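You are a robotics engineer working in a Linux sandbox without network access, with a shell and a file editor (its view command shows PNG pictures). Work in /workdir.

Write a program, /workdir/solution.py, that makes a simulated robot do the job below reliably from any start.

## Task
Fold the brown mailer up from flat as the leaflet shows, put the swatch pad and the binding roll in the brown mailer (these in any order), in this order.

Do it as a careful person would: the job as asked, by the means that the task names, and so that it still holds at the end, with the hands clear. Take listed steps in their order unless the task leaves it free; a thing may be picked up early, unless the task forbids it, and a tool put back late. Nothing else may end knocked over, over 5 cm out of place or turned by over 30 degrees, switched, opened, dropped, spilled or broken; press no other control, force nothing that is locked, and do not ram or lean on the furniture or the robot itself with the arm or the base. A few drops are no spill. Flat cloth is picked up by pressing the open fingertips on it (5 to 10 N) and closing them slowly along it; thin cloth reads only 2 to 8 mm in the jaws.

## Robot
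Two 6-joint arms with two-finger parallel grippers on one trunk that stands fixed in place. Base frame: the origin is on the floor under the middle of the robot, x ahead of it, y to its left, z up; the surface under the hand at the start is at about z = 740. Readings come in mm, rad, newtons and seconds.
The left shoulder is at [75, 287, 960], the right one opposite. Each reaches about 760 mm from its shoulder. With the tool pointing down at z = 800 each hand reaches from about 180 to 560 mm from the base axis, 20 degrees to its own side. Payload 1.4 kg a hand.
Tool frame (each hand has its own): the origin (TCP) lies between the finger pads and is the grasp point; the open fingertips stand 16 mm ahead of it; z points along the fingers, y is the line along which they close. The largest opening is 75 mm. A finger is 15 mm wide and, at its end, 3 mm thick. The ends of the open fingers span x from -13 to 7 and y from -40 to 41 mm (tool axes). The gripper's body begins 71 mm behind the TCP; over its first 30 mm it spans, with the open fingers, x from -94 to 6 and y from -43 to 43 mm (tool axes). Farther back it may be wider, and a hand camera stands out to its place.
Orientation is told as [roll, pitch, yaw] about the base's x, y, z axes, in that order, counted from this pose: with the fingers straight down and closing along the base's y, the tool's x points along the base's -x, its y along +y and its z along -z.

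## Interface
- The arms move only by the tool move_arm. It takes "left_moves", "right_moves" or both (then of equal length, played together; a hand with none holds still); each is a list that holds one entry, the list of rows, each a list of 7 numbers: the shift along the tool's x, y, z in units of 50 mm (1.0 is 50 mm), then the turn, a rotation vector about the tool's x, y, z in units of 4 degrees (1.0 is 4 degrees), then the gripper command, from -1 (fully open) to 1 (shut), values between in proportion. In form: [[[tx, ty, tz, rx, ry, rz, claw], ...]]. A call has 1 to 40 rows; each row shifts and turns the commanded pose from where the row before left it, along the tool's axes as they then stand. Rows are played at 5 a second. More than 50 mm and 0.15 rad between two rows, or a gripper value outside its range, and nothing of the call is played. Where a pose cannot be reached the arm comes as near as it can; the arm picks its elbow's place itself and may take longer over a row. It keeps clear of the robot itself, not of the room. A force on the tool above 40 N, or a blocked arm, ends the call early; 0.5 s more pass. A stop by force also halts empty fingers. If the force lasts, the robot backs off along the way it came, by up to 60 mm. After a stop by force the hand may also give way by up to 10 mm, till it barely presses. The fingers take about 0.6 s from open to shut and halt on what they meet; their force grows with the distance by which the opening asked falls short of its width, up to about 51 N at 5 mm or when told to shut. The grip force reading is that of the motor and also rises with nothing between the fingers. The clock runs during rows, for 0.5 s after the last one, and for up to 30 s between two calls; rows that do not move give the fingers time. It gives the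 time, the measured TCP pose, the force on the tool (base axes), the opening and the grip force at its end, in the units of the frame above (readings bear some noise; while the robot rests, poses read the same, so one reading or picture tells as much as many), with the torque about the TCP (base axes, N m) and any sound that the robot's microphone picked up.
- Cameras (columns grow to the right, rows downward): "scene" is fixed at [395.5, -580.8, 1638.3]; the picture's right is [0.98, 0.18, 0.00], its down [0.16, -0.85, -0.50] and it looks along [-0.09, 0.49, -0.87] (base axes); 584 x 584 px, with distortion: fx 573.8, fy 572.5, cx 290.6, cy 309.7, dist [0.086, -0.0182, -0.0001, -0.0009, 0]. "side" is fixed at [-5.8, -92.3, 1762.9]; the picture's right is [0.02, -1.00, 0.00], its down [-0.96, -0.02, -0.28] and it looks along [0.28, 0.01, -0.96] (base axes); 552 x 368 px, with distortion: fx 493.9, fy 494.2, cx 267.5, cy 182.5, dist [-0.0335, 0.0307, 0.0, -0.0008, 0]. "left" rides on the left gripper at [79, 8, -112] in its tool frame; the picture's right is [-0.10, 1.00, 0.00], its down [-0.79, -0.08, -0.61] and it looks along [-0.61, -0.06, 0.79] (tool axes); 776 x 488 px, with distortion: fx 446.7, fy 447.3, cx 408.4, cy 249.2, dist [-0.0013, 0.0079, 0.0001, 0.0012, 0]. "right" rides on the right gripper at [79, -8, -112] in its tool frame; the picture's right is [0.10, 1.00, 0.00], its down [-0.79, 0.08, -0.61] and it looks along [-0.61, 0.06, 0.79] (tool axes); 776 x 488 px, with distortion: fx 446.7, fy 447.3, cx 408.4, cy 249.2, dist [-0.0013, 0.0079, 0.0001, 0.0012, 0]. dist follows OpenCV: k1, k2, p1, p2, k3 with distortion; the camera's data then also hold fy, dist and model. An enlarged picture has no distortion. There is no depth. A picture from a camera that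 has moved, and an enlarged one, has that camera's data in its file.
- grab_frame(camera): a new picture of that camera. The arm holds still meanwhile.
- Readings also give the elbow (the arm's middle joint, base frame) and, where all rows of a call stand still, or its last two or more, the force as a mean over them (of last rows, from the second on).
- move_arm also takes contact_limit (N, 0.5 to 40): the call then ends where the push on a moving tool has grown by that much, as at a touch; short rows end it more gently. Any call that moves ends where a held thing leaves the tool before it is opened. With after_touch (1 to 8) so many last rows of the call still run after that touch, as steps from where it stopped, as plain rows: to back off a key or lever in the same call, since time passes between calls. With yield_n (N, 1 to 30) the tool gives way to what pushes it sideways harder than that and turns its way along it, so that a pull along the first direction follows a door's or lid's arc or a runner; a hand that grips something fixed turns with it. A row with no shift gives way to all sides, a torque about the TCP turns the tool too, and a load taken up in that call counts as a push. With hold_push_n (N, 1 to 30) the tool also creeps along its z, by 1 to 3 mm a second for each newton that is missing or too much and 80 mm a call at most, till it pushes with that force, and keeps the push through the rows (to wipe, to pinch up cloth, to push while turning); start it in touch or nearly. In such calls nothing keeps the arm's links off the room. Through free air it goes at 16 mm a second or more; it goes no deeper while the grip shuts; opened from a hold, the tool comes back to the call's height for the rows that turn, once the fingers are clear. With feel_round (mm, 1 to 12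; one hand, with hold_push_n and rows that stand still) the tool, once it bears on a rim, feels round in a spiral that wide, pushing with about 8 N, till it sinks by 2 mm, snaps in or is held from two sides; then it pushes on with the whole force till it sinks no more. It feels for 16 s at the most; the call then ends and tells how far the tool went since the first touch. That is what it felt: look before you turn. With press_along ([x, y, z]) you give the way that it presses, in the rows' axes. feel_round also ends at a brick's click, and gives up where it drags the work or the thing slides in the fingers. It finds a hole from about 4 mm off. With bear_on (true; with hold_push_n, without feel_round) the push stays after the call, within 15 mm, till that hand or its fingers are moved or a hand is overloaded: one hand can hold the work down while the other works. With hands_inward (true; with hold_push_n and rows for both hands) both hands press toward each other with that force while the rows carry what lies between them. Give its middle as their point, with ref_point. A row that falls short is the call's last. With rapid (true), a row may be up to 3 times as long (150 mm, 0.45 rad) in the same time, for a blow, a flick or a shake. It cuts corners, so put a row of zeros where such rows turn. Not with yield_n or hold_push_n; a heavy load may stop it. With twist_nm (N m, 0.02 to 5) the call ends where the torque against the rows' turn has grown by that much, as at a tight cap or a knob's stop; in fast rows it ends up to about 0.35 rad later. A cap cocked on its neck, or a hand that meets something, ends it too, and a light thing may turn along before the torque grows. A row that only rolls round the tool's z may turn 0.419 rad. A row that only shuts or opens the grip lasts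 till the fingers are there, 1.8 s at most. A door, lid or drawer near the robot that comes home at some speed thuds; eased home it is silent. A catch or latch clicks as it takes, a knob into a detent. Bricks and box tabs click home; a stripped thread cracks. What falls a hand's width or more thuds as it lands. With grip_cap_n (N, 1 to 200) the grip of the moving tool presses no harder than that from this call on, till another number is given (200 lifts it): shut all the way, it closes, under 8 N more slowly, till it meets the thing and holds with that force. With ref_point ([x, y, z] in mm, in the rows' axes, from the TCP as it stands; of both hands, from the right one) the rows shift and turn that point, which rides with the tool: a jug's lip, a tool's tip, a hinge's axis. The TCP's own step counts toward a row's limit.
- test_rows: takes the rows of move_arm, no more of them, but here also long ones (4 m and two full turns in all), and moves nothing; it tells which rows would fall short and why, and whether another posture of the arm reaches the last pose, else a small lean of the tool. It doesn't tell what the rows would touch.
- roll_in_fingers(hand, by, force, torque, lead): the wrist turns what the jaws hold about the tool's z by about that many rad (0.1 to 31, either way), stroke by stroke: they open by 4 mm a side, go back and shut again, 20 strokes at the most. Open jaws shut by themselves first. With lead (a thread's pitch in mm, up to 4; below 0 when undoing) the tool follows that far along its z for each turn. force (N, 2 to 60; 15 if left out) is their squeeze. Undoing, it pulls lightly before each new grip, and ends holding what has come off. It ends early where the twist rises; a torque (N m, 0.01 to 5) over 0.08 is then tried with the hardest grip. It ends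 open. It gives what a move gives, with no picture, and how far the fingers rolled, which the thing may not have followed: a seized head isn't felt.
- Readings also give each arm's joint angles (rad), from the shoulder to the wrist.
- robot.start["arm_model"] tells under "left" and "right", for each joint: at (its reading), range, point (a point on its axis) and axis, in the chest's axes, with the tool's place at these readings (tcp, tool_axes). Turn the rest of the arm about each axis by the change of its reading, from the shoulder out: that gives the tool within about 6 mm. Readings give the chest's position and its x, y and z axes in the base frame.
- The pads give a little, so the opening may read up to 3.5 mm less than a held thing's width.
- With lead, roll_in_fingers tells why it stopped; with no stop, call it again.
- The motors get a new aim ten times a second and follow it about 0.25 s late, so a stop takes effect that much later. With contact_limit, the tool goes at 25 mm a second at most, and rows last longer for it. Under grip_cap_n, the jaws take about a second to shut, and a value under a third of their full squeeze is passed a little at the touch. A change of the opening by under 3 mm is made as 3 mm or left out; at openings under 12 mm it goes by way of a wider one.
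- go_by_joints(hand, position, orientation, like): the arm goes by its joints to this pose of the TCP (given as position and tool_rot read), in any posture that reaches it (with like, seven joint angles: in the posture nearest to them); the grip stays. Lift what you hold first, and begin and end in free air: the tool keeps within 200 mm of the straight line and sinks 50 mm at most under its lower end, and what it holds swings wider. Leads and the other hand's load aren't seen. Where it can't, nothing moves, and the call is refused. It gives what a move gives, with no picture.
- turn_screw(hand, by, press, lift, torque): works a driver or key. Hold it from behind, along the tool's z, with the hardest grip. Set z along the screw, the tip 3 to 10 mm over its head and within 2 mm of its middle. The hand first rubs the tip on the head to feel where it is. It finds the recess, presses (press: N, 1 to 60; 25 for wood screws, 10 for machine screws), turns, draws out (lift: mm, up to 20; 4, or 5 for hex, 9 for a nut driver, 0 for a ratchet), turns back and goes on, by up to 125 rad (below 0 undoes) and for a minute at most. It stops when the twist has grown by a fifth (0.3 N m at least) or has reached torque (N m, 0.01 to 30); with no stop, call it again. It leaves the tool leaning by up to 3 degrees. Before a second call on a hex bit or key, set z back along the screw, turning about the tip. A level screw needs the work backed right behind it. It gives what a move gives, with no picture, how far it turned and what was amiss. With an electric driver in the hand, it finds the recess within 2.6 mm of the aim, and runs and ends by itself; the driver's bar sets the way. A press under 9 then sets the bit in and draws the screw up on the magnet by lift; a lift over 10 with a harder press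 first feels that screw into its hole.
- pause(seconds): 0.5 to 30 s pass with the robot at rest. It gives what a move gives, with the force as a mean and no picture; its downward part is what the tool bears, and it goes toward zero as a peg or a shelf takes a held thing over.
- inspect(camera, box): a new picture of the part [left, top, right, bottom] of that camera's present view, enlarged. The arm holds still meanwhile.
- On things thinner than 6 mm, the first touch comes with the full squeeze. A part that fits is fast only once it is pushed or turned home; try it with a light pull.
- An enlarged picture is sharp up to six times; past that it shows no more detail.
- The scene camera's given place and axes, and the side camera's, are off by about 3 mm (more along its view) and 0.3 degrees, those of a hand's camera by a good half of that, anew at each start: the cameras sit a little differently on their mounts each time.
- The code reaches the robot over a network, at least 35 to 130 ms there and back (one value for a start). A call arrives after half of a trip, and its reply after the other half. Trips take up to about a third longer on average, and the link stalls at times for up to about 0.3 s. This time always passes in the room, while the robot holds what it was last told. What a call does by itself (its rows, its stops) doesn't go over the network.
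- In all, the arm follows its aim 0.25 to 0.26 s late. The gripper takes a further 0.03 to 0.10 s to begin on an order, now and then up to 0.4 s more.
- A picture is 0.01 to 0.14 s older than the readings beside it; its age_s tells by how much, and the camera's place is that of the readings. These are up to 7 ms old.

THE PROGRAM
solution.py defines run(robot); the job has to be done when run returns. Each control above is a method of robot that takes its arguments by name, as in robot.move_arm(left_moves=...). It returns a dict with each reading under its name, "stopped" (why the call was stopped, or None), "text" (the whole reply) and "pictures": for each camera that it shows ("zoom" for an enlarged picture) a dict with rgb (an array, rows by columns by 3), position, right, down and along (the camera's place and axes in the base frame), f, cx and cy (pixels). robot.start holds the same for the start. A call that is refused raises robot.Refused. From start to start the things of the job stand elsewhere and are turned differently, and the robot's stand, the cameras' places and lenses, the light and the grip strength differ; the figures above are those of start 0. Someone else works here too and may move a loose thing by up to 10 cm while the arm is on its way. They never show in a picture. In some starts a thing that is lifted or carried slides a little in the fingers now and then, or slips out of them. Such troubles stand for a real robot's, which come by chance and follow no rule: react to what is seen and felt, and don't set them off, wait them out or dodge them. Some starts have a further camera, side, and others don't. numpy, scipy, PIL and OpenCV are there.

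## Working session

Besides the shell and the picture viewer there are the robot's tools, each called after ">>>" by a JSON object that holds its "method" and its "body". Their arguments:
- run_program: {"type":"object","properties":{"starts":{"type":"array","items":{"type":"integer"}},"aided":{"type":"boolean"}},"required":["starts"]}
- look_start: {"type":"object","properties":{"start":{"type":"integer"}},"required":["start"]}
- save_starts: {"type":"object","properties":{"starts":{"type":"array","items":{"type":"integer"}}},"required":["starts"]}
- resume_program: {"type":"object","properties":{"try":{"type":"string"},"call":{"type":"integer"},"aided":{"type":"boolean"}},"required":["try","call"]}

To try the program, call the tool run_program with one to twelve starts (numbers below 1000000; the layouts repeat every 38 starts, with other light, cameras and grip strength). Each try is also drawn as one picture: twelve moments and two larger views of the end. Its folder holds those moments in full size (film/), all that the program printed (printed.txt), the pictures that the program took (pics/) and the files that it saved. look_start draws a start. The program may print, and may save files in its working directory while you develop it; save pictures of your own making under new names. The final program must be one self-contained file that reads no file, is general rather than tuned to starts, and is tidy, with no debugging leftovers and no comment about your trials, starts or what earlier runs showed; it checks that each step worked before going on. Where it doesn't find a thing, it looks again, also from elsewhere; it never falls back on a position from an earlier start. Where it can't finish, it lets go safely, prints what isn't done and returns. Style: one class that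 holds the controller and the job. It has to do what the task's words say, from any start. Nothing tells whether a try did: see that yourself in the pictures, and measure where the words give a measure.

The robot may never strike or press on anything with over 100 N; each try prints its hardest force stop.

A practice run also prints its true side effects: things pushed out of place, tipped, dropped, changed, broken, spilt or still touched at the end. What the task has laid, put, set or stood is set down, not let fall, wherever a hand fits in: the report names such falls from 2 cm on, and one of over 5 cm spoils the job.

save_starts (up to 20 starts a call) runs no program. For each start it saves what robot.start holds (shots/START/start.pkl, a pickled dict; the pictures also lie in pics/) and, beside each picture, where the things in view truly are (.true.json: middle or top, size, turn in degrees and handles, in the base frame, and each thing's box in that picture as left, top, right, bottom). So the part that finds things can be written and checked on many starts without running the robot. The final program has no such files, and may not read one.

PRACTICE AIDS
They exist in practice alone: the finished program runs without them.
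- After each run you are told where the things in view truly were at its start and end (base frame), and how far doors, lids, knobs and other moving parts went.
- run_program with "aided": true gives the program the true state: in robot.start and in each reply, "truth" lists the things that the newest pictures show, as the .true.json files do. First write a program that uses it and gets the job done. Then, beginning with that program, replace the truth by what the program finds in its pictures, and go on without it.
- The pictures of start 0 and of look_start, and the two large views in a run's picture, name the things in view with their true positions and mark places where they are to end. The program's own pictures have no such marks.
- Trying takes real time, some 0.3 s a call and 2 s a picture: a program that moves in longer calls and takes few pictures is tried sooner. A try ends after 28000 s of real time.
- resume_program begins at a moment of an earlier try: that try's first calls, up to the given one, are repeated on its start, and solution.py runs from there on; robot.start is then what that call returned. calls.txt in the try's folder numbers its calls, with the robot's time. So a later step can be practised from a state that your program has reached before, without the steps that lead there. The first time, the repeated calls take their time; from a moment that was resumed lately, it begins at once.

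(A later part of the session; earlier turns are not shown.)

```bash
cd /workdir; cat src/a_head.py; cat src/harness.py; cat src/exp.py; cat n.sh; cat src/n.sh 2>/dev/null
```

```text
"""Folds the mailer up from its flat blank and packs the swatch pad and the binding roll.

Lengths are in mm, forces in N and angles in degrees, except for joint angles. Moves are
written in the mailer's frame: u toward the lid, v toward the moving hand's own side, z up.
"""
from collections import namedtuple
from functools import lru_cache

import cv2
import numpy as np
from scipy.optimize import least_squares
from scipy.spatial.transform import Rotation

HANDS = ('left', 'right')
SIDE = {'left': 1, 'right': -1}
TABLE = 740.0
CARD = 2.8
JAWS = 75.0
UP = np.array([0.0, 0.0, 1.0])
TIP = (0, 0, 16)
FINGERS_DOWN = np.diag([-1.0, 1.0, -1.0])

# The arm: link lengths, joint ranges, the motors' stiffness (N m / rad) and the joints' sag
# beyond the motors (degrees / N m).
UPPER_ARM, FOREARM, FOREARM_KINK, WRIST = 264.0, 252.2, 0.2408, 74.0
WRIST_TO_TCP = np.array([43.8, 0.0, 166.4])
JOINT_MIN = np.array([-2.58, -1.53, 0.035, -1.535, -1.535, -2.059])
JOINT_MAX = np.array([2.58, 2.05, 3.05, 1.535, 1.535, 2.059])
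STIFFNESS = np.array([300.0, 330.0, 400.0, 17.0, 15.0, 9.0])
SAG = np.array([0.07, 0.075, 0.02, 0.55, 0.7, 0.7])

# The likely size of each error of an arm: joint zeros, sag and play of the joints,
# turn and shift of the arm's foot, turn and shift of the hand's camera.
ARM_ERRORS = np.r_[[2.5] * 6, 1e-3, 0.02, 0.03, 0.2, 0.25, 0.2, [1e-3] * 3, 0.3, 0.2, 0.2,
                   1, 1, 0.4, 6, 6, 5, [0.2] * 3, 1.5, 1.5, 2]

# The places, and the tool's yaw, roll and lean, from which the hands view the flat blank.
SURVEY = (((-30, 150, 170), (0, 0, -5)), ((0, 160, 110), (0, -12, 20)),
          ((-10, 120, 100), (0, 35, 10)), ((40, 120, 120), (40, 45, -10)),
          ((0, 140, 150), (35, 10, 0)), ((10, 90, 120), (-10, 20, 35)),
          ((-10, 140, 150), (-45, 0, 5)), ((-40, 110, 100), (-80, -15, 30)),
          ((0, 130, 120), (-95, -45, 5)), ((40, 140, 110), (-90, 20, 0)),
          ((20, 170, 170), (-85, 0, -10)))

# One waypoint: the tool point `ref` goes to `point`, and the tool pushes there with `push`.
Step = namedtuple('Step', 'point turn opening push ref speed rows',
                  defaults=(None, None, (0, 0, 0), TIP, 30, 1))
Push = namedtuple('Push', 'force ref')
NO_PUSH = Push(np.zeros(3), np.zeros(3))
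Panel = namedtuple('Panel', 'parent hinge axis corners')
View = namedtuple('View', 'position axes focal centre dist colour card table')
Edges = namedtuple('Edges', 'chosen flat pixels across')
Fit = namedtuple('Fit', 'view pose angles edges pose_doubt angle_doubt')


class Trouble(Exception):
    """A step did not work."""


def vec(*values):
    return np.array(values, float)


def spin(vector):
    """The rotation matrix of a rotation vector in degrees."""
    return cv2.Rodrigues(np.radians(np.asarray(vector, float)))[0]


def spin_of(matrix):
    return Rotation.from_matrix(matrix).as_rotvec(degrees=True)


def tool(yaw, roll=0, lean=0):
    """Fingers down, then leaned toward the camera, rolled toward the +y finger and yawed."""
    return spin((0, 0, yaw)) @ spin((-roll, 0, 0)) @ spin((0, -lean, 0)) @ FINGERS_DOWN


def blend(x, table):
    """Interpolates the rows of a table whose first column is x."""
    table = np.array(table, float)
    return np.array([np.interp(x, table[:, 0], column) for column in table[:, 1:].T])


def inside(corners, points):
    """Which points lie in a convex polygon."""
    edges = np.roll(corners, -1, 0) - corners
    sides = (edges[:, 0] * (points[..., None, 1] - corners[:, 1])
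             - edges[:, 1] * (points[..., None, 0] - corners[:, 0]))
    return (sides >= 0).all(-1) | (sides <= 0).all(-1)


def mailer_panels():
    """The panels of the flat blank, each with the hinge that joins it to its parent."""
    def across(*half):
        return np.array(half + tuple((u, -v) for u, v in half[::-1]), float)

    panels = {
        'floor': Panel(None, None, None, across((-64, 103.3), (64, 103.3))),
        'front': Panel('floor', (-64, 0), (0, 1), across((-122, 101.4), (-64, 101.4))),
        'back': Panel('floor', (64, 0), (0, -1), across((64, 101.4), (122, 101.4))),
        'lid': Panel('back', (122, 0), (0, -1), across((122, 93), (247, 93))),
        'tuck': Panel('lid', (247, 0), (0, -1),
                      across((247, 88), (278, 88), (288, 85), (295.5, 77), (299, 65)))}
    ear = [(67, 100), (120, 100), (117.7, 135), (104, 161), (70, 161), (67, 157)]
    wing = [(126, 92), (129, 104), (138, 117), (155, 129.5), (178, 142), (223, 142), (240, 92)]
    for hand, s in SIDE.items():
        for name, parent, hinge, corners in (
                ('front ear', 'front', 100, [(-u, v) for u, v in ear]),
                ('back ear', 'back', 100, ear),
                ('wing', 'lid', 92, wing),
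                ('outer', 'floor', 103.3,
                 [(-65.4, 103.3), (65.4, 103.3), (65.4, 161.3), (-65.4, 161.3)]),
                ('top', f'{hand} outer', 161.3,
                 [(-65.4, 161.3), (65.4, 161.3), (62, 168), (-62, 168)]),
                ('inner', f'{hand} top', 168, [(-62, 168), (62, 168), (58.7, 225), (-58.7, 225)]),
                ('back tab', f'{hand} inner', 225,
                 [(22, 225), (47, 225), (45.5, 228), (23.5, 228)]),
                ('front tab', f'{hand} inner', 225,
                 [(-22, 225), (-47, 225), (-45.5, 228), (-23.5, 228)])):
            panels[f'{hand} {name}'] = Panel(parent, (0, s * hinge), (s, 0),
                                             np.array(corners) * (1.0, s))
    return panels


PANELS = mailer_panels()


def fold(angles):
    """Each panel's turn and shift from the flat blank, for the given crease angles."""
    frames = {'floor': (np.eye(3), np.zeros(3))}
    for name, panel in list(PANELS.items())[1:]:
        turn = spin(vec(*panel.axis, 0) * angles.get(name, 0))
        hinge = vec(*panel.hinge, CARD / 2)
        parent_turn, parent_shift = frames[panel.parent]
        frames[name] = parent_turn @ turn, parent_shift + parent_turn @ (hinge - turn @ hinge)
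    return frames


def touch(names, angles, spot, turn):
    """Where the tip is when the shut fingers bear on the panels' outside, over a flat spot."""
    back = np.arange(66.0)
    half = np.interp(back, (0, 10, 25, 45, 65), (2.5, 4, 7, 14, 22))
    finger = np.vstack([np.c_[x, y, -back] for x in (5.5 + 0 * back, -6 - back)
                        for y in (half, -half)])
    panel_turn, panel_shift = fold(angles)[names[0]]
    finger = finger @ turn.T @ panel_turn + (*spot, 0)
    over = np.any([inside(PANELS[name].corners, finger) for name in names], 0)
    return panel_turn @ (*spot, -finger[over, 2].max()) + panel_shift


import pickle, glob, builtins, time, traceback, os
np.set_printoptions(precision=1,suppress=True,linewidth=200)
def print(*a):
    with open('notes.txt','a') as f: builtins.print(*a,file=f)
TN={'tuck flap':'tuck','front wall':'front','back wall':'back','lid':'lid'}
for _s in HANDS:
    for _n,_k in [('outer wall','outer'),('wall top','top'),('inner wall','inner'),('front ear','front ear'),('back ear','back ear'),('lid wing','wing')]: TN[f'{_s} {_n}']=f'{_s} {_k}'
MID={'floor':(0,0),'back':(92.9,0),'front':(-92.9,0),'lid':(184.3,0)}
for _s,_k in SIDE.items(): MID.update({_s+' back ear':(91.8,128.4*_k),_s+' front ear':(-91.8,128.4*_k),_s+' inner':(0,196.4*_k),_s+' outer':(0,132.4*_k),_s+' top':(0,164.8*_k),_s+' wing':(186.1,113.4*_k)})
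def short(n): return n if ' ' not in n else n[0].upper()+''.join(w[0] for w in n.split()[1:])
def truth_of(truth):
    C={};an={}
    for t in truth or []:
        if t['name'].startswith('brown') and 'centre' in t:
            n=TN.get(t['name'][13:],'floor');C[n]=t['centre']
            if 'now' in t: an[n]=t['now']
            if n=='floor': fl=t
    return C,an
def plain(x):
    if hasattr(x,'_fields'): return {'__nt':type(x).__name__,'v':[plain(a) for a in x]}
    if isinstance(x,dict): return {k:plain(v) for k,v in x.items()}
    if isinstance(x,(list,tuple)): return type(x)(plain(v) for v in x)
    return x.copy() if isinstance(x,np.ndarray) else x
def unplain(x):
    if isinstance(x,dict): return globals()[x['__nt']](*map(unplain,x['v'])) if '__nt' in x else {k:unplain(v) for k,v in x.items()}
    if isinstance(x,(list,tuple)): return type(x)(unplain(v) for v in x)
    return x
class Spy:
    def __init__(s,robot): s.r=robot;s.start=robot.start;s.angles={};s.C={};s.T={};s.feed(robot.start)
    def feed(s,r):
        if r.get('truth'):
            s.C,an=truth_of(r['truth']);s.angles.update(an);s.T.update({t['name']:t for t in r['truth']})
        return r
    def pose(s):
        F=fold(s.angles);ks=[k for k in MID if k in s.C]
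        if len(ks)<3: return None
        a=np.array([(F[k][0]@vec(*MID[k],1.4)+F[k][1])[:2] for k in ks]);b=np.array([s.C[k][:2] for k in ks]);a0,b0=a-a.mean(0),b-b.mean(0)
        y=np.degrees(np.arctan2((a0[:,0]*b0[:,1]-a0[:,1]*b0[:,0]).sum(),(a0*b0).sum()))
        return np.r_[b.mean(0)-spin((0,0,y))[:2,:2]@a.mean(0),y]
    def __getattr__(s,n):
        f=getattr(s.r,n);return (lambda **k:s.feed(f(**k))) if callable(f) else f
class Dev(MailerJob):
    gauge=None;use_truth=False
    def __init__(s,robot):
        if robot.start['clock']>0: robot.start={**robot.start,**robot.pause(seconds=.5),'pictures':pickle.load(open('/workdir/shots/0/start.pkl','rb'))['pictures']}
        super().__init__(Spy(robot));s.log=[];s.states={};s.hand='left';s.seen={}
    KEEP=('stages','lastpic','robot','reading','log','states','seen')
    def checkpoint(s,i):
        s.states[i]=dict({k:plain(v) for k,v in s.__dict__.items() if k not in s.KEEP},_spy=(dict(s.robot.angles),dict(s.robot.T)),_clock=s.reading['clock'],_pos=[s.read_pose(h)[0] for h in HANDS])
        pickle.dump(s.states,open('states.pkl','wb'));print(f'== stage {i} at {s.reading["clock"]:.1f}')
    def restore(s,t0):
        for f in sorted(glob.glob('/workdir/runs/*/states.pkl'))[::-1]:
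            S=pickle.load(open(f,'rb'))
            for i,d in sorted(S.items())[::-1]:
                if abs(d['_clock']-t0)<2.5 and sum(np.linalg.norm(p-s.read_pose(h)[0]) for p,h in zip(d['_pos'],HANDS))<3:
                    s.__dict__.update({k:unplain(v) for k,v in d.items() if k[0]!='_' and k!='use_truth'});s.robot.angles={**d['_spy'][0],**s.robot.angles};s.robot.T={**d['_spy'][1],**s.robot.T}
                    s.states={k:v for k,v in S.items() if k<i};print('resumed',f,i);return i
        raise SystemExit('no state')
    def picture(s,c):
        s.lastpic=super().picture(c);return s.lastpic
    def shoot(s,hand):
        shot=super().shoot(hand);p=s.lastpic;v=s.sight(hand,shot)
        s.log.append(dict(cam=hand,pic=p,tag=f"{s.reading['clock']:.0f}",posture=shot[0],mount=shot[1][:2],view=v[:2],pose=s.pose.copy(),angles=dict(s.angles),tpose=s.tpose(),tangles=dict(s.robot.angles),T=dict(s.robot.T),clock=s.reading['clock'],reading={k:v for k,v in s.reading.items() if k not in('pictures','text','truth')}))
        return shot
    def tpose(s):
        t=s.robot.pose()
        return t if t is None or s.gauge is None else t+s.gauge
    def play(s,rows,**k):
        s.hand=list(rows)[0];super().play(rows,**k)
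    def survey(s):
        t=time.process_time();r=super().survey();tp=s.robot.pose()
        if tp is not None: s.gauge=s.pose-tp
        print('survey',s.pose,'gauge',s.gauge,'cpu',round(time.process_time()-t));return r
    def note(s,text):
        h=s.hand;_,ax,_=s.frame(h);an=s.robot.angles;tp=s.tpose()
        ch=' '.join(f'{short(k)}={v:.0f}' for k,v in an.items() if abs(v-s.seen.get(k,0))>=1.5);s.seen.update({k:v for k,v in an.items() if abs(v-s.seen.get(k,0))>=1.5})
        mv='' if tp is None or np.abs((tp-s.pose)/(1.5,1.5,.7)).max()<1 else f'M{tp-s.pose}'
        err=(s.true_pose(h)[0]+s.true_pose(h)[1]@TIP-s.aim[h][0]-s.aim[h][1]@TIP)@ax
        f=lambda a:','.join(f'{x:.0f}' for x in a)
        print(f"[{s.reading['clock']:.0f}] {text}: {h[0]}({f(s.tip(h))}) e({f(err)}) F({f(vec(*s.reading[h+'_wrist_force'])@ax)}) g{s.width(h):.0f}/{s.reading[h+'_finger_force']:.0f} {ch} {mv} {'CLICK'*s.reading['text'].count('click')}".replace('-0,','0,').replace('-0)','0)'))
    def look(s,hand,*creases,**k):
        if not s.use_truth: r=super().look(hand,*creases,**k);s.hand=hand;s.note('look');return r
        s.shoot(hand);s.hand=hand;s.note(f'look{len(s.log)-1}');tp=s.tpose();s.log[-1]['creases']=creases
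        if tp is not None: s.pose=tp
        for c in creases: s.angles[c]=s.robot.angles[c]
def run(robot):
    t0=robot.start['clock'];j=Dev(robot);first=j.restore(t0) if t0>0 else 0
    try:
        setup(j)
        for i,st in enumerate(j.stages()):
            if first<=i<=LAST: j.checkpoint(i);st()
        j.checkpoint(min(LAST+1,i+1))
    except Exception: print(traceback.format_exc()[-700:])
    pickle.dump(plain(j.log),open('log.pkl','wb'))
LAST=1
def setup(j): j.use_truth=True
#!/bin/bash
d=$(ls -d /workdir/runs/* | sort -V | tail -1); [ -n "$1" ] && d=$(ls -d /workdir/runs/$1_*); echo $d; cut -c1-${W:-250} $d/notes.txt
```

```bash
cd /workdir; cat src/b_arm.py
```

```text
class MailerJob:
    """The controller of both arms and the job that they do."""

    def __init__(self, robot):
        self.robot = robot
        self.reading = robot.start
        self.errors = {hand: np.zeros(len(ARM_ERRORS)) for hand in HANDS}
        self.order, self.aim, self.push, self.mount = {}, {}, {}, {}
        self.opening = {hand: JAWS for hand in HANDS}
        self.pose = np.zeros(3)
        self.angles = {}
        self.clicks = 0
        for hand in HANDS:
            self.take_stock(hand)
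            view, (place, turn) = view_of(robot.start['pictures'][hand]), self.read_pose(hand)
            self.mount[hand] = (view.position - place) @ turn, view.axes @ turn

    # ---- Kinematics

    @staticmethod
    def shoulder(hand):
        return vec(60, 300 * SIDE[hand], 960)

    def forward(self, hand, q):
        """The TCP's place and turn, and a point on each joint's axis with that axis."""
        heading = spin((0, 0, np.degrees(q[0])))
        out, across = heading[:, 0], heading[:, 1]
        shoulder = self.shoulder(hand) + 20 * out
        elbow = shoulder + UPPER_ARM * (np.sin(q[1]) * out + np.cos(q[1]) * UP)
        bend = q[1] + q[2] - FOREARM_KINK
        wrist = elbow + FOREARM * (np.sin(bend) * out + np.cos(bend) * UP)
        pitched = heading @ spin((0, np.degrees(q[1:4].sum()) - 90, 0))
        flange = wrist + WRIST * pitched[:, 0]
        turn = (pitched @ spin((0, 0, np.degrees(q[4]))) @ spin((-np.degrees(q[5]), 0, 0))
                @ spin((0, 90, 0)))
        points = np.array([self.shoulder(hand), shoulder, elbow, wrist, flange, flange])
        axes = np.array([UP, across, across, across, pitched[:, 2], -turn[:, 2]])
        return flange + turn @ WRIST_TO_TCP, turn, points, axes

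    def inverse(self, hand, place, turn):
        """The joint angles of a pose, and how far (mm) it lies inside the arm's reach."""
        flange = place - turn @ WRIST_TO_TCP - self.shoulder(hand)
        heading = np.arctan2(flange[1], flange[0])
        out = vec(np.cos(heading), np.sin(heading), 0)
        across = vec(-out[1], out[0], 0)
        pitch = np.arctan2(-turn[2, 2], turn[:, 2] @ out)
        ahead = np.cos(pitch) * out - np.sin(pitch) * UP
        above = np.sin(pitch) * out + np.cos(pitch) * UP
        wrist = flange - WRIST * ahead - 20 * out
        span = np.linalg.norm(wrist)
        bend = np.arccos(np.clip((span ** 2 - UPPER_ARM ** 2 - FOREARM ** 2)
                                 / (2 * UPPER_ARM * FOREARM), -1, 1))
        lift = (np.arctan2(wrist @ out, wrist[2])
                - np.arctan2(FOREARM * np.sin(bend), UPPER_ARM + FOREARM * np.cos(bend)))
        elbow = bend + FOREARM_KINK
        q = vec(heading, lift, elbow, pitch - lift - elbow + np.pi / 2,
                np.arcsin(np.clip(turn[:, 2] @ across, -1, 1)),
                np.arctan2(-turn[:, 1] @ above, -turn[:, 0] @ above))
        room = 200 * np.minimum(q - JOINT_MIN, JOINT_MAX - q).min()
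        return q, min(room, UPPER_ARM + FOREARM - span)

    def posture(self, hand, place, turn, push=NO_PUSH):
        """A pose's joint angles, and the joints' torques from the arm's weight and from a push."""
        q = self.inverse(hand, place, turn)[0]
        _, _, points, axes = self.forward(hand, q)

        def torques(at, force):
            return (np.cross(at - points, force) * axes).sum(1) / 1000

        weight = sum(torques(centre, -9.81 * mass * UP) * (np.arange(6) < joints)
                     for centre, mass, joints in ((points[2], 1.0, 2), (points[3], 0.8, 3),
                                                  (points[4], 0.4, 4),
                                                  (place + turn @ (-44, 0, -120), 1.0, 6)))
        return q, weight, torques(place + turn @ push.ref, push.force)

    def corrected(self, hand, posture, errors):
        """Where the tool truly is when the motors read this posture."""
        q, weight, effort = posture
        load = weight - effort
        off = errors[:6] + (SAG + errors[6:12]) * load + errors[12:18] * np.tanh(load / 0.05)
        place, turn, _, _ = self.forward(hand, q + np.radians(off))
        foot, tilt = self.shoulder(hand), spin(errors[18:21])
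        return foot + tilt @ (place - foot) + errors[21:24], tilt @ turn

    def order_for(self, hand, place, turn, push):
        """The pose to order so that the soft arm truly gets there and pushes with that force."""
        order_place, order_turn = place, turn
        for _ in range(3):
            posture = self.posture(hand, order_place, order_turn, push)
            got_place, got_turn = self.corrected(hand, posture, self.errors[hand])
            order_place = order_place + place - got_place
            order_turn = turn @ got_turn.T @ order_turn
        q, room = self.inverse(hand, order_place, order_turn)
        if room < 0:
            raise Trouble(f'the {hand} hand cannot reach {place.round()}')
        return self.forward(hand, np.clip(q + posture[2] / STIFFNESS, JOINT_MIN, JOINT_MAX))[:2]

    # ---- Readings

    def read_pose(self, hand):
        turn = Rotation.from_euler('xyz', self.reading[f'{hand}_tool_rot']).as_matrix()
        return vec(*self.reading[f'{hand}_position']), turn @ FINGERS_DOWN

    def true_pose(self, hand):
        return self.corrected(hand, self.posture(hand, *self.read_pose(hand), self.push[hand]),
                              self.errors[hand])

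    def take_stock(self, hand):
        """Plans the hand's next move from where it stands now."""
        self.push[hand] = NO_PUSH
        self.order[hand] = self.read_pose(hand)
        self.aim[hand] = self.true_pose(hand)

    def frame(self, hand, pose=None):
        """The origin and axes of the mailer's frame, and the mirror for this hand's side."""
        x, y, yaw = self.pose if pose is None else pose
        mirror = np.diag([1.0, SIDE[hand], 1.0])
        return vec(x, y, TABLE), spin((0, 0, yaw)) @ mirror, mirror

    def tip(self, hand, ref=TIP):
        """Where a point of the tool is in the mailer's frame."""
        origin, axes, mirror = self.frame(hand)
        place, turn = self.true_pose(hand)
        return (place + turn @ mirror @ ref - origin) @ axes

    def width(self, hand):
        return self.reading[f'{hand}_grip_width']

    # ---- Moves

    def target(self, hand, step, pose=None):
        """The TCP's place and turn in the base frame at a step."""
        origin, axes, mirror = self.frame(hand, pose)
        turn = self.aim[hand][1] if step.turn is None else axes @ step.turn @ mirror
        return origin + axes @ step.point - turn @ mirror @ step.ref, turn

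    def room(self, hand, steps, pose=None):
        """How far (mm) the worst of these steps lies inside the arm's reach."""
        return min(self.inverse(hand, *self.target(hand, step, pose))[1] for step in steps)

    def row(self, hand, place, turn, opening, push=NO_PUSH):
        """The rows of move_arm that take the hand to this aim."""
        last_place, last_turn = self.order[hand]
        goal_place, goal_turn = self.order_for(hand, place, turn, push)
        shift, swing = (goal_place - last_place) @ last_turn, spin_of(last_turn.T @ goal_turn)
        count = int(max(np.linalg.norm(shift) / 49, np.linalg.norm(swing) / 8.5)) + 1
        claw = float(np.clip(1 - 2 * opening / JAWS, -1, 1))
        self.order[hand], self.aim[hand] = (goal_place, goal_turn), (place, turn)
        self.opening[hand], self.push[hand] = opening, push
        return [[*(shift @ spin(swing * k / count) / count / 50), *(swing / count / 4), claw]
                for k in range(count)]

    def straight(self, hand, steps):
        """The rows that go through the steps on straight lines."""
        _, axes, mirror = self.frame(hand)
        rows = []
        for step in steps:
            ref = mirror @ step.ref
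            (place, turn), opening, push = self.aim[hand], self.opening[hand], self.push[hand].force
            goal_place, goal_turn = self.target(hand, step)
            start = place + turn @ ref
            shift, swing = goal_place + goal_turn @ ref - start, spin_of(turn.T @ goal_turn)
            spread = 0 if step.opening is None else step.opening - opening
            extra = axes @ step.push - push
            count = int(np.ceil(max(step.rows, np.linalg.norm(shift) / step.speed,
                                    np.linalg.norm(swing) / 7, np.linalg.norm(extra) / 8)))
            for part in np.arange(1, count + 1) / count:
                now = turn @ spin(swing * part)
                rows += self.row(hand, start + shift * part - now @ ref, now,
                                 opening + spread * part, Push(push + extra * part, ref))
        return rows

    def play(self, rows, **options):
        """Plays each hand's rows; a hand with fewer of them waits for the other."""
        count = max(len(some) for some in rows.values())
        for first in range(0, count, 40):
            moves = {}
            for hand, some in rows.items():
                some = some + [[0] * 6 + some[-1][6:]] * (count - len(some))
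                moves[f'{hand}_moves'] = [np.array(some[first:first + 40], float).tolist()]
            self.reading = self.robot.move_arm(**moves, **options)
            self.clicks += self.reading['text'].count('click')
            short = [key for key in self.reading if 'out of reach' in key]
            if self.reading['stopped'] or short:
                for hand in rows:
                    self.take_stock(hand)
                raise Trouble(f"a move ended early ({self.reading['stopped'] or short[0]})")

    def move(self, hand, *steps, **options):
        self.play({hand: self.straight(hand, steps)}, **options)

    def swing(self, hand, step):
        """The rows that turn the joints evenly to a step, through free air."""
        start = self.inverse(hand, *self.aim[hand])[0]
        goal = self.inverse(hand, *self.target(hand, step))[0]
        path = [self.forward(hand, q)[:2] for q in np.linspace(start, goal, 9)]
        length = sum(max(np.linalg.norm(b[0] - a[0]) / 42,
                         np.linalg.norm(spin_of(a[1].T @ b[1])) / 7.5)
                     for a, b in zip(path, path[1:]))
        opening = self.opening[hand] if step.opening is None else step.opening
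        return [row for q in np.linspace(start, goal, int(length) + 2)[1:]
                for row in self.row(hand, *self.forward(hand, q)[:2], opening)]

    def travel(self, hand, *steps):
        self.play({hand: [row for step in steps for row in self.swing(hand, step)]})

    def wait(self, seconds):
        self.reading = self.robot.pause(seconds=seconds)
```

```bash
cd /workdir; cat src/c_see.py; cat src/a2_eye.py; cat smoke.py; cat off.py
```

```text
    # ---- Seeing

    def picture(self, camera):
        return self.robot.grab_frame(camera=camera)['pictures'][camera]

    def shoot(self, hand):
        """The arm's posture, and a picture of the hand's camera placed in the tool's frame."""
        view = view_of(self.picture(hand))
        position, axes = self.mount[hand]
        turn = view.axes.T @ axes
        return (self.posture(hand, view.position - turn @ position, turn, self.push[hand]),
                view._replace(position=position, axes=axes))

    def sight(self, hand, shot, errors=None):
        """The view of a shot, from where the camera truly was."""
        errors = self.errors[hand] if errors is None else errors
        place, turn = self.corrected(hand, shot[0], errors)
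        mount = nudged(shot[1], errors[24:])
        return mount._replace(position=place + turn @ mount.position, axes=mount.axes @ turn.T)

    def within_reach(self, hand, step):
        """The step, drawn lower or toward the hand's shoulder as far as its reach asks."""
        origin, axes, _ = self.frame(hand)
        home = ((self.shoulder(hand) + (150, 0, 0) - origin) @ axes - step.point) * (1, 1, 0)
        for back in np.arange(0, 1, 0.05):
            for height in (step.point[2], min(step.point[2], 130)):
                nearer = step._replace(point=vec(*step.point[:2], height) + back * home)
                if self.room(hand, [nearer]) > 20:
                    return nearer
        raise Trouble(f'the {hand} hand cannot get above the mailer')

    def find_blank(self):
        """The blank's rough pose: from the fixed cameras if they show it, else from the hands."""
        def best_of(pictures):
            return max((seek_mailer(view_of(picture), vec(360, 100, 0), {}, 230, 60)
                        for picture in pictures), key=lambda found: found[1])

        pose, score = best_of(picture for name, picture in self.robot.start['pictures'].items()
                              if name not in HANDS)
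        for v in (260, 120):
            if score > 0.25:
                break
            self.pose = vec(360, 0, 0)
            self.play({hand: self.swing(hand, Step((-60, v, 230), tool(-35))) for hand in HANDS})
            pose, score = best_of(map(self.picture, ('scene', *HANDS)))
        if score < 0.15:
            raise Trouble('the flat mailer is not to be seen')
        return pose

    def survey(self):
        """Views the blank from many postures, to learn its pose and both arms' errors."""
        blank = self.find_blank()
        self.pose = vec(max(blank[0], 380), blank[1], np.clip(blank[2], 5, 15))
        shots = []
        for point, turn in SURVEY:
            step = Step(point, tool(*turn))
            self.play({hand: self.swing(hand, self.within_reach(hand, step)) for hand in HANDS})
            shots += [(hand, self.shoot(hand)) for hand in HANDS]
        fits = [align(seek_camera(self.sight(hand, shot), blank), blank, {}, (3, 15), (0, 0), {},
                      (20, 12, 6, 3)) for hand, shot in shots]
        blank = self.calibrate(blank, shots, [fit.edges for fit in fits])
        edges = [find_edges(self.sight(hand, shot), blank, {}, 5) for hand, shot in shots]
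        self.pose = self.calibrate(blank, shots, edges)
        return [self.sight(hand, shot) for hand, shot in shots]

    def calibrate(self, blank, shots, edges):
        """Fits both arms' errors and the blank's pose to the edges found in the shots."""
        used = [(hand, shot, found) for (hand, shot), found in zip(shots, edges)
                if len(found.chosen) > 50]
        if min(sum(hand == each for each, _, _ in used) for hand in HANDS) < 5:
            raise Trouble('the hands do not see enough of the blank')
        doubt = np.r_[20, 20, 3, ARM_ERRORS, ARM_ERRORS]

        def unpack(x):
            return blank + (x * doubt)[:3], dict(zip(HANDS, np.split((x * doubt)[3:], 2)))

        def misses(x):
            pose, errors = unpack(x)
            return 0.3 * np.concatenate([x] + [
                misfit(self.sight(hand, shot, errors[hand]), pose, {}, found)
                for hand, shot, found in used])

        start = np.r_[0, 0, 0, self.errors['left'], self.errors['right']] / doubt
        result = least_squares(misses, start, loss='soft_l1', f_scale=0.3, max_nfev=15)
        if np.median(abs(result.fun[len(doubt):])) > 0.3 * 2.5:
            raise Trouble('the pictures of the blank do not agree')
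        pose, self.errors = unpack(result.x)
        for hand in HANDS:
            self.aim[hand] = self.true_pose(hand)
        return pose

    def look(self, hand, *creases):
        shot = self.shoot(hand)

def card_edges():
    """Points along every panel's rim: the panel's number, the flat point, the outward normal."""
    found = []
    for number, panel in enumerate(PANELS.values()):
        for a, b in zip(panel.corners, np.roll(panel.corners, -1, 0)):
            length = np.linalg.norm(b - a)
            normal = vec(a[1] - b[1], b[0] - a[0]) / length
            normal *= np.sign(normal @ (a - panel.corners.mean(0)))
            for along in np.arange(3, length - 2, 5):
                found.append((number, *(a + (b - a) * along / length), CARD / 2, *normal, 0))
    found = np.array(found)
    return found[:, 0].astype(int), found[:, 1:4], found[:, 4:]


EDGE_PANEL, EDGE_POINT, EDGE_NORMAL = card_edges()


@lru_cache(64)
def stacked(angle_items):
    return [np.array(part) for part in zip(*fold(dict(angle_items)).values())]


def placed(pose, angles):
    """All panels' turns and shifts in the base frame, for a mailer at x, y and yaw."""
    turns, shifts = stacked(tuple(angles.items()))
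    yaw = spin((0, 0, pose[2]))
    return yaw @ turns, shifts @ yaw.T + (pose[0], pose[1], TABLE)


def view_of(picture):
    """A picture with its camera, and with what in it has the colour of card or of the table."""
    red, green, blue = cv2.split(cv2.GaussianBlur(picture['rgb'].astype(np.float32), (0, 0), 0.8))
    chroma = (red - blue) / (red + blue + 10)
    card = (chroma > 0.1) & (green > 0.62 * red) & (green < 0.92 * red)
    table = (chroma < -0.1) & (green > 0.62 * blue)
    return View(vec(*picture['position']),
                np.array([picture['right'], picture['down'], picture['along']], float),
                vec(picture['f'], picture.get('fy', picture['f'])),
                vec(picture['cx'], picture['cy']), picture.get('dist', np.zeros(5)),
                cv2.merge([red, green, blue]), card.astype(np.float32), table.astype(np.float32))


def project(view, points):
    """The pixels of points; those far outside the field of view get a pixel off the picture."""
    local = (points - view.position) @ view.axes.T
    flat = local[..., :2] / np.maximum(local[..., 2:], 1)
    x, y = flat[..., 0], flat[..., 1]
    k1, k2, p1, p2, k3 = view.dist
    r2 = np.minimum(x * x + y * y, 2)
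    bulge = 1 + r2 * (k1 + r2 * (k2 + r2 * k3))
    bent = np.stack([x * bulge + 2 * p1 * x * y + p2 * (r2 + 2 * x * x),
                     y * bulge + 2 * p2 * x * y + p1 * (r2 + 2 * y * y)], -1)
    return np.where(r2[..., None] < 2, bent, flat) * view.focal + view.centre


def sample(image, pixels):
    """The image's values at these pixels, 0 off the picture."""
    spots = np.clip(pixels, -9, 9999).astype(np.float32).reshape(-1, 2)
    padded = np.resize(spots, (len(spots) // 1000 + 1, 1000, 2))
    values = cv2.remap(image, padded, None, cv2.INTER_LINEAR)
    return values.reshape(-1, *image.shape[2:])[:len(spots)].reshape(*pixels.shape[:-1],
                                                                    *image.shape[2:])


def first_hit(eye, points, turns, shifts):
    """How far along the ray from the eye through each point (1 at the point) card is met."""
    nearest = np.full(len(points), np.inf)
    for panel, turn, shift in zip(PANELS.values(), turns, shifts):
        start, rays = (eye - shift) @ turn, (points - eye) @ turn
        far = (CARD / 2 - start[2]) / np.where(abs(rays[:, 2]) > 1e-9, rays[:, 2], 1e-9)
        met = (far > 0) & inside(panel.corners, start + far[:, None] * rays)
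        nearest = np.where(met, np.minimum(nearest, far), nearest)
    return nearest


def outline(view, pose, angles):
    """The rim points that form the card's outline: their numbers, and their flat points."""
    turns, shifts = placed(pose, angles)
    turn, shift = turns[EDGE_PANEL], shifts[EDGE_PANEL]
    eye = np.einsum('ni,nij->nj', view.position - shift, turn) - EDGE_POINT
    rim_shows = (eye * EDGE_NORMAL).sum(1) > 0
    flat = EDGE_POINT + np.outer(np.sign(eye[:, 2]) * np.where(rim_shows, -1, 1), UP * CARD / 2)
    clear = np.all([np.isinf(first_hit(view.position, np.einsum(
        'nij,nj->ni', turn, EDGE_POINT + out * EDGE_NORMAL) + shift, turns, shifts))
        for out in (1.5, 5)], 0)
    broadside = abs(eye[:, 2]) > 0.1 * np.linalg.norm(eye, axis=1)
    chosen = np.flatnonzero(clear & broadside)
    return chosen, flat[chosen]


def carried(pose, angles, chosen, flat):
    """Flat points of the chosen rim points' panels, in the base frame."""
    turns, shifts = placed(pose, angles)
    return np.einsum('nij,nj->ni', turns[EDGE_PANEL[chosen]], flat) + shifts[EDGE_PANEL[chosen]]


def find_edges(view, pose, angles, reach):
    """Seeks the step from card to table across the expected outline, `reach` pixels each way."""
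    chosen, flat = outline(view, pose, angles)
    normals = EDGE_NORMAL[chosen]
    at, out, along = (project(view, carried(pose, angles, chosen, flat + step))
                      for step in (0, normals, np.cross(normals, UP)))
    across = (along - at)[:, ::-1] * (1, -1)
    across *= (np.sign(((out - at) * across).sum(1))
               / (np.linalg.norm(across, axis=1) + 1e-9))[:, None]
    offsets = np.arange(-reach - 3, reach + 3.1, 0.5)
    line = at[:, None] + across[:, None] * offsets[:, None]
    warmth = sample(view.colour[..., 0] - view.colour[..., 2], line)
    drop = ((warmth[:, 4:-8] - warmth[:, 8:-4]) * sample(view.card, line[:, :-12])
            * sample(view.table, line[:, 12:]))
    best = np.clip(drop.argmax(1), 1, drop.shape[1] - 2)
    before, peak, after = (drop[np.arange(len(at)), best + k] for k in (-1, 0, 1))
    finer = np.clip((before - after) / (2 * (before - 2 * peak + after) - 1e-6), -1, 1)
    pixels = at + across * (offsets[6:-6][best] + finer / 2)[:, None]
    seen = peak > 12
    return Edges(chosen[seen], flat[seen], pixels[seen], across[seen])


def misfit(view, pose, angles, edges):
    """How many pixels each found edge lies from where this mailer would have it."""
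    at = project(view, carried(pose, angles, edges.chosen, edges.flat))
    return ((at - edges.pixels) * edges.across).sum(1)


def nudged(view, change):
    """The view with its camera turned (degrees) and shifted (mm) a little."""
    return view._replace(axes=spin(change[:3]) @ view.axes, position=view.position + change[3:])


def align(view, pose, angles, camera_doubt, pose_doubt, angle_doubt, reaches):
    """Fits camera, pose and crease angles to the edges in a view, each within its doubt."""
    names = list(angle_doubt)
    doubt = np.r_[np.repeat(camera_doubt, 3), np.repeat(pose_doubt, (2, 1)),
                  list(angle_doubt.values())]

    def unpack(x):
        x = x * doubt
        return (nudged(view, x[:6]), pose + x[6:9],
                {**angles, **{name: angles.get(name, 0) + d for name, d in zip(names, x[9:])}})

    x = np.zeros(len(doubt))
    for reach in reaches:
        edges = find_edges(*unpack(x), reach)
        for _ in range(3):
            off = misfit(*unpack(x), edges)
            slopes = np.array([misfit(*unpack(x + 0.01 * step), edges) - off
                               for step in np.eye(len(x))]) / 0.01
            weighted = slopes / (1 + (5 * off / reach) ** 2) / reach
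            x = x - np.linalg.solve(weighted @ slopes.T + np.eye(len(x)), weighted @ off + x)
    good = abs(misfit(*unpack(x), edges)) < 1.5
    spread = doubt * np.sqrt(np.diag(np.linalg.inv(weighted @ slopes.T + np.eye(len(x)))))
    return Fit(*unpack(x), Edges(*(part[good] for part in edges)), spread[6:9],
               dict(zip(names, spread[9:])))


def outline_scores(view, pose, angles, turns, shifts):
    """For rigid moves of the mailer, the share of its outline that parts card from table."""
    chosen, flat = (part[::3] for part in outline(view, pose, angles))
    pairs = np.array([carried(pose, angles, chosen, flat + out * EDGE_NORMAL[chosen])
                      for out in (-9, 9)])
    sign = cv2.GaussianBlur(view.card - view.table, (0, 0), 2)
    scores = []
    for first in range(0, len(turns), 2000):
        moved = (pairs @ turns[first:first + 2000, None].swapaxes(-1, -2)
                 + shifts[first:first + 2000, None, None])
        inner, outer = sample(sign, project(view, moved)).swapaxes(0, 1)
        scores.append((np.minimum(inner, -outer) + (inner - outer) / 4).mean(1) / 1.5)
    return np.concatenate(scores)


def lattice(*spans):
    """All combinations of values, each from minus to plus its span in the given steps."""
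    axes = [np.arange(-(span // step), span // step + 1) * step for span, step in spans]
    return np.stack(np.meshgrid(*axes), -1).reshape(-1, len(spans)).astype(float)


def seek_mailer(view, pose, angles, far, turned):
    """The best pose of the mailer within that far and that many degrees, with its score."""
    for moves in (lattice((far, 14), (far, 14), (turned, 5)), lattice((9, 3), (9, 3), (3, 1))):
        turns = Rotation.from_euler('z', moves[:, 2:], degrees=True).as_matrix()
        centre = vec(pose[0], pose[1], 0)
        scores = outline_scores(view, pose, angles, turns,
                                centre - turns @ centre + moves * (1, 1, 0))
        pose = pose + moves[scores.argmax()]
    return pose, scores.max()


def seek_camera(view, pose):
    """The view with its camera turned so that it best shows the flat blank at this pose."""
    for moves in (lattice((7.5, 1.5), (7.5, 1.5), (6, 3)), lattice((1, 0.5), (1, 0.5), (2, 1))):
        turns = view.axes.T @ Rotation.from_rotvec(moves, degrees=True).as_matrix() @ view.axes
        scores = outline_scores(view, pose, {}, turns, view.position - turns @ view.position)
        view = view._replace(axes=view.axes @ turns[scores.argmax()])
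    return view


"""smoke.py run stage: runs solution.py against a kinematic fake from that checkpoint; prints the call to resume from"""
import sys,pickle,glob,os,runpy,numpy as np,cv2
from scipy.spatial.transform import Rotation
d=os.path.abspath(glob.glob(f'runs/{int(sys.argv[1]):03d}_*')[0]);S=pickle.load(open(d+'/states.pkl','rb'))[int(sys.argv[2])]
pics=pickle.load(open('shots/25/start.pkl','rb'))['pictures'];FD=np.diag([-1.,1,-1])
class Fake:
    class Refused(Exception): pass
    def __init__(s):
        s.P={h:(p,S['order'][h][1]) for h,p in zip(('left','right'),S['_pos'])};s.g=dict(S['opening']);s.t=S['_clock'];s.start=s.rep()
        if s.t==0: s.start=pickle.load(open('/workdir/shots/25/start.pkl','rb'))
    def rep(s):
        r={'stopped':None,'clock':s.t,'text':'','pictures':{}}
        for h in s.P: r.update({h+'_position':s.P[h][0],h+'_tool_rot':Rotation.from_matrix(s.P[h][1]@FD).as_euler('xyz'),h+'_grip_width':s.g[h],h+'_finger_force':10,h+'_wrist_force':(0,0,0),h+'_moment':(0,0,0)})
        return r
    def move_arm(s,**k):
        for h in s.P:
            for r in k.get(h+'_moves',[[]])[0]:
                r=np.array(r);assert np.linalg.norm(r[:3])<=1 and np.linalg.norm(r[3:6])*4<=8.59
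                p,R=s.P[h];s.P[h]=p+R@r[:3]*50,R@cv2.Rodrigues(np.radians(r[3:6]*4))[0];s.g[h]=(1-r[6])*37.5
        s.t+=.7+.2*max(len(v[0]) for n,v in k.items() if 'moves' in n);return s.rep()
    def pause(s,seconds): s.t+=seconds;return s.rep()
    def grab_frame(s,camera):
        p=dict(pics[camera if camera in pics else 'scene'])
        if camera in s.P: m=S['mount'][camera];x,R=s.P[camera];A=m[1]@R.T;p.update(position=x+R@m[0],right=A[0],down=A[1],along=A[2])
        return {'pictures':{camera:p},'text':'','stopped':None,'clock':s.t}
os.makedirs('/tmp/smoke',exist_ok=True);os.chdir('/tmp/smoke');open('notes.txt','w').close()
f=Fake();runpy.run_path('/workdir/solution.py')['run'](f);t=open('notes.txt').read()
print(t[t.index('Trace'):] if 'Trace' in t else t[-500:] if 'File' in t else f'ok {f.t-S["_clock"]:.0f} s, {len(t)} chars')
print('resume',os.path.basename(d),[l.split()[:2] for l in open(d+'/calls.txt') if abs(float(l.split()[1])-S['_clock'])<.7])
import sys,pickle,glob,time
src=''.join(open('src/'+f).read() for f in('a_head.py','a2_eye.py','b_arm.py','c_see.py','d_job.py'));exec(src)
from mont import mont
from PIL import Image
np.set_printoptions(precision=1,suppress=True,linewidth=200)
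h=open('src/harness.py').read();exec(h[h.index('def plain'):h.index('class Spy')])
def rundir(r=None):
    return glob.glob(f'runs/{int(r):03d}_*')[0] if r else sorted(glob.glob('runs/*'))[-1]
def load(r=None):
    d=rundir(r);return pickle.load(open(d+'/log.pkl','rb')),pickle.load(open(d+'/states.pkl','rb'))
def job(state):
    j=MailerJob.__new__(MailerJob);j.__dict__.update(unplain(plain(state)));return j
def shot_of(e): return e['posture'],view_of(e['pic'])._replace(position=e['mount'][0],axes=e['mount'][1])
def view_at(e): return view_of(e['pic'])._replace(position=e['view'][0],axes=e['view'][1])
def draw(img,view,pose,angles,col=(0,255,0),all_=False):
    img=np.ascontiguousarray(img)
    if all_:
        T,S=placed(pose,angles);P=np.einsum('nij,nj->ni',T[EDGE_PANEL],EDGE_POINT+UP*1.4)+S[EDGE_PANEL]
    else:
        ch,fl=outline(view,pose,angles);P=carried(pose,angles,ch,fl)
    for p in project(view,P):
        if abs(p).max()<3000: cv2.circle(img,(int(p[0]*8),int(p[1]*8)),10,col,-1,cv2.LINE_AA,3)
    return img
def show(ims,n=3,w=520,tags=None):
    ims=[cv2.resize(m,(w,int(w*m.shape[0]/m.shape[1])),interpolation=cv2.INTER_AREA) for m in ims]
    Image.fromarray(mont(ims,n,None,tags or [str(i) for i in range(len(ims))])).save('v/a.png')
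```

>>> {"method": "resume_program", "body": {"try": "069_start25", "call": 31, "aided": true}}

```text
start 25: the program ran to its end; ended at 47 s after 11 calls; force stops 0; side effects: mailer left side is still touched; picture: runs/070_start25/film.png
truly, at the start (base frame, mm): brown mailer middle [410.0, 125.0, 741.0], turned -78.0 degrees; swatch pad middle [557.0, -105.0, 752.0], turned 164.0 degrees; brown mailer inside top [414.0, 126.0, 743.0], turned -78.0 degrees; binding roll middle [386.0, -208.0, 756.0], turned 56.0 degrees; brown mailer left outer wall middle [382.0, 254.0, 741.0], turned to 0.0 degrees (shut 90.0, open 0.0); brown mailer left wall top middle [375.0, 286.0, 741.0], turned to 0.0 degrees (shut 90.0, open 0.0); brown mailer left front ear middle [293.0, 231.0, 741.0], turned to 0.0 degrees (shut 90.0, open 0.0); brown mailer left back ear middle [472.0, 270.0, 741.0], turned to 0.0 degrees (shut 90.0, open 0.0); brown mailer left inner wall middle [368.0, 317.0, 741.0], turned to 0.0 degrees (shut 90.0, open 0.0); brown mailer front wall middle [320.0, 105.0, 741.0], turned to 0.0 degrees (shut 90.0, open 0.0); brown mailer right inner wall middle [452.0, -67.0, 741.0], turned to 0.0 degrees (shut 90.0, open 0.0); brown mailer back wall middle [501.0, 145.0, 741.0], turned to 0.0 degrees (shut 90.0, open 0.0); brown mailer right front ear middle [348.0, -20.0, 741.0], turned to -0.0 degrees (shut 90.0, open 0.0); brown mailer right wall top middle [445.0, -36.0, 741.0], turned to 0.0 degrees (shut 90.0, open 0.0); brown mailer right outer wall middle [439.0, -5.0, 741.0], turned to 0.0 degrees (shut 90.0, open 0.0); brown mailer left lid wing middle [568.0, 276.0, 741.0], turned to 0.0 degrees (shut 90.0, open 0.0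)
truly, at the end (base frame, mm): brown mailer middle [408.0, 124.0, 742.0], turned -78.0 degrees; swatch pad middle [557.0, -105.0, 752.0], turned 164.0 degrees; brown mailer inside top [412.0, 125.0, 743.0], turned -78.0 degrees; binding roll middle [386.0, -208.0, 756.0], turned 56.0 degrees; brown mailer left back ear middle [470.0, 269.0, 748.0], turned to 0.4 degrees (shut 90.0, open 0.0); brown mailer left outer wall middle [380.0, 253.0, 742.0], turned to 0.0 degrees (shut 90.0, open 0.0); brown mailer left wall top middle [373.0, 285.0, 742.0], turned to 0.0 degrees (shut 90.0, open 0.0); brown mailer left inner wall middle [366.0, 316.0, 742.0], turned to 0.0 degrees (shut 90.0, open 0.0); brown mailer back wall middle [498.0, 144.0, 748.0], turned to 12.7 degrees (shut 90.0, open 0.0); brown mailer left lid wing middle [563.0, 274.0, 767.0], turned to 0.1 degrees (shut 90.0, open 0.0); brown mailer left front ear middle [291.0, 230.0, 742.0], turned to 0.6 degrees (shut 90.0, open 0.0); brown mailer lid middle [586.0, 163.0, 766.0], turned to -1.4 degrees (shut 90.0, open 0.0); brown mailer front wall middle [317.0, 104.0, 742.0], turned to 0.1 degrees (shut 90.0, open 0.0); brown mailer right inner wall middle [450.0, -68.0, 742.0], turned to -0.0 degrees (shut 90.0, open 0.0); brown mailer right wall top middle [443.0, -37.0, 742.0], turned to -0.0 degrees (shut 90.0, open 0.0); brown mailer right front ear middle [346.0, -21.0, 742.0], turned to -0.0 degrees (shut 90.0, open 0.0)
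truly, parts that move: brown mailer left outer wall turns from 90 (shut) to 0 (open) degrees: 0 at the start, 0 to 0.6 on the way, 0 at the end; brown mailer left wall top turns from 90 (shut) to 0 (open) degrees: 0 at the start, 0 to 0 on the way, 0 at the end; brown mailer left front ear turns from 90 (shut) to 0 (open) degrees: 0 at the start, 0 to 0.6 on the way, 0.6 at the end; brown mailer left back ear turns from 90 (shut) to 0 (open) degrees: 0 at the start, 0 to 8.4 on the way, 0.4 at the end; brown mailer left inner wall turns from 90 (shut) to 0 (open) degrees: 0 at the start, 0 to 0 on the way, 0 at the end; brown mailer front wall turns from 90 (shut) to 0 (open) degrees: 0 at the start, 0 to 0.1 on the way, 0.1 at the end; brown mailer right inner wall turns from 90 (shut) to 0 (open) degrees: 0 at the start, 0 to 0 on the way, -0 at the end; brown mailer back wall turns from 90 (shut) to 0 (open) degrees: 0 at the start, 0 to 43.9 on the way, 12.7 at the end
```

```bash
cd /workdir; W=170 ./n.sh; cat runs/070_start25/calls.txt | tail -15
```

```text
/workdir/runs/070_start25
resumed /workdir/runs/069_start25/states.pkl 1
== stage 1 at 29.5
[33] look0: l(89,113,85) e(0,0,1) F(-4,2,0) g75/0   
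[36] down -2: l(86,117,7) e(-1,4,3) F(-1,0,29) g75/0   
[38] shut: l(83,118,6) e(0,5,3) F(2,-1,30) g70/15   
[39] roll7: l(83,116,11) e(0,3,2) F(4,0,29) g70/15 Lbe=3 back=11  
[41] roll16: l(82,117,16) e(1,4,1) F(6,0,28) g67/14 Lbe=7 back=23  
[43] roll26: l(81,117,21) e(2,4,1) F(6,2,24) g63/10 back=33  
[44] roll35: l(79,117,26) e(3,4,3) F(9,1,25) g61/9 back=44  
^^^^^^^^^^^^
              grip_cap_n=18 if roll < 18 and rim < 3 else 11)
              ^^^^^^^^^^^^^^^^^^^^^^^^^^^^^^^^^^^^^^^^^^^^^^^
  File "solution.py", line 536, in move
    self.play({hand: self.straight(hand, steps)}, **options)
    ~~~~~~~~~^^^^^^^^^^^^^^^^^^^^^^^^^^^^^^^^^^^^^^^^^^^^^^^
  File "solution.py", line 977, in play
    s.hand=list(rows)[0];super().play(rows,**k)
                         ~~~~~~~~~~~~^^^^^^^^^^
  File "solution.py", line 533, in play
    raise Trouble(f"a move ended early ({self.reading['stopped'] or short[0]})")
<run_path>.Trouble: a move ended early (stopped in row 3 (left hand): the held thing left the tool; the commanded pose is now the measured one)

28 26.3 s move_arm
29 26.4 s grab_frame
30 26.7 s grab_frame
31 28.4 s move_arm
32 29.5 s pause
33 32.2 s move_arm
34 33.4 s move_arm
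35 33.6 s grab_frame
36 36.5 s move_arm
37 37.5 s move_arm
38 39.3 s move_arm
39 41.3 s move_arm
40 42.8 s move_arm
41 44.5 s move_arm
42 46.7 s move_arm
```

```bash
cd /workdir; ls runs | tr '\n' ' '; echo; for d in runs/*; do f=$d/notes.txt; [ -f $f ] || f=$d/printed.txt; m=$(grep -oE "(back|B|BW)=[0-9]+" $f | sed 's/.*=//' | sort -n | tail -1); echo -n "$(basename $d):$m "; done; echo; W=150 ./n.sh 069 | tail -32
```

```text
003_start10 004_start6 005_start6 006_start6 007_start30 007_start6 008_start30 009_start30 010_start30 011_start30 012_start30 013_start30 014_start30 015_start30 016_start30 017_start30 018_start30 019_start30 020_start30 021_start30 022_start30 023_start30 024_start30 025_start30 026_start30 027_start30 028_start30 029_start30 030_start30 031_start30 032_start30 033_start30 034_start30 035_start30 036_start30 037_start30 038_start30 039_start30 040_start30 041_start30 042_start30 043_start30 044_start30 045_start30 046_start30 047_start30 048_start30 049_start30 050_start30 051_start30 052_start30 053_start30 054_start30 055_start30 056_start30 057_start30 058_start30 059_start25 060_start25 061_start25 062_start25 063_start25 064_start25 065_start25 066_start25 067_start25 068_start25 069_start25 070_start25 
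003_start10: 004_start6: 005_start6: 006_start6:0 007_start30: 007_start6: 008_start30: 009_start30: 010_start30: 011_start30: 012_start30: 013_start30: 014_start30: 015_start30: 016_start30: 017_start30: 018_start30: 019_start30: 020_start30: 021_start30: 022_start30: 023_start30: 024_start30:3 025_start30: 026_start30:23 027_start30:22 028_start30:54 029_start30: 030_start30: 031_start30: 032_start30: 033_start30:31 034_start30:7 035_start30: 036_start30: 037_start30: 038_start30: 039_start30: 040_start30: 041_start30: 042_start30: 043_start30: 044_start30: 045_start30: 046_start30: 047_start30: 048_start30: 049_start30: 050_start30: 051_start30: 052_start30: 053_start30: 054_start30: 055_start30: 056_start30: 057_start30: 058_start30: 059_start25: 060_start25: 061_start25: 062_start25: 063_start25: 064_start25: 065_start25:13 066_start25: 067_start25: 068_start25: 069_start25:35 070_start25:44 
[75] shut: l(-84,68,5) e(1,3,1) F(-2,-3,28) g71/14   
[77] roll10: l(-86,67,13) e(-1,2,2) F(-6,-3,32) g71/11 front=15  
[78] roll20: l(-85,66,19) e(-2,1,3) F(-4,-3,32) g69/12 front=27  
[80] roll28: l(-84,66,25) e(-3,1,4) F(-3,-3,30) g68/11 front=37  
[83] held: l(-84,66,25) e(-3,1,4) F(-1,-3,30) g68/11   
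[86] look25: l(-89,64,85) e(-1,-1,0) F(3,-3,0) g75/0 front=16  
== stage 2 at 88.5
[92] look26: r(-61,66,89) e(-1,1,-1) F(1,-2,0) g0/35   
[98] look27: l(164,190,90) e(-1,0,0) F(-2,-1,0) g30/0   
[100] under: l(184,127,5) e(3,5,1) F(0,4,3) g0/0 back=9 M[ 1.7 -0.9 -1.1] 
[101] sweep30: l(185,124,13) e(0,2,-2) F(1,2,-4) g0/0 back=13 Lw=2 M[ 3.  -1.3 -1.8] 
[103] sweep50: l(171,123,50) e(-2,1,-6) F(4,2,-5) g0/0 back=27 Lw=13 lid=3 M[ 3.6 -1.8 -2.2] 
[105] sweep70: l(134,121,92) e(-3,-1,-2) F(1,-1,0) g0/0 back=8 Lw=10 M[ 3.9 -1.7 -2.4] 
[106] sweep90: l(83,120,111) e(-6,-2,-3) F(2,0,-1) g0/0  M[ 4.  -1.7 -2.3] 
[108] sweep110: l(35,120,108) e(-5,-2,-4) F(2,0,-2) g0/0  M[ 3.9 -1.8 -2.3] 
[110] sweep130: l(-6,122,89) e(-5,0,-4) F(2,0,-1) g0/0  M[ 3.9 -1.8 -2.3] 
[111] slide0.25: l(0,107,76) e(-8,1,-4) F(-2,0,0) g0/0  M[ 3.9 -1.8 -2.3] 
[113] slide0.5: l(9,92,63) e(-9,1,-2) F(-2,0,0) g0/0  M[ 3.9 -1.8 -2.3] 
[114] slide0.75: l(19,77,52) e(-10,2,-2) F(0,1,2) g0/0  M[ 3.9 -1.8 -2.3] 
[116] slide1: l(27,62,37) e(-12,2,-4) F(-3,1,1) g0/0  M[ 3.9 -1.8 -2.3] 
[119] over f14 short-28.1: l(-12,72,19) e(-39,12,-10) F(1,0,0) g0/0  M[ 3.9 -1.8 -2.3] 
Traceback (most recent call last):
  File "solution.py", line 985, in run
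    if first<=i<=LAST: j.checkpoint(i);st()
                                       ~~^^
  File "solution.py", line 741, in raise_back_wall
    self.overfold(hand, 'back', press, tool(*press_turn), 150)
    ~~~~~~~~~~~~~^^^^^^^^^^^^^^^^^^^^^^^^^^^^^^^^^^^^^^^^^^^^^
  File "solution.py", line 710, in overfold
    raise Trouble('no wall')
<run_path>.Trouble: no wall
```

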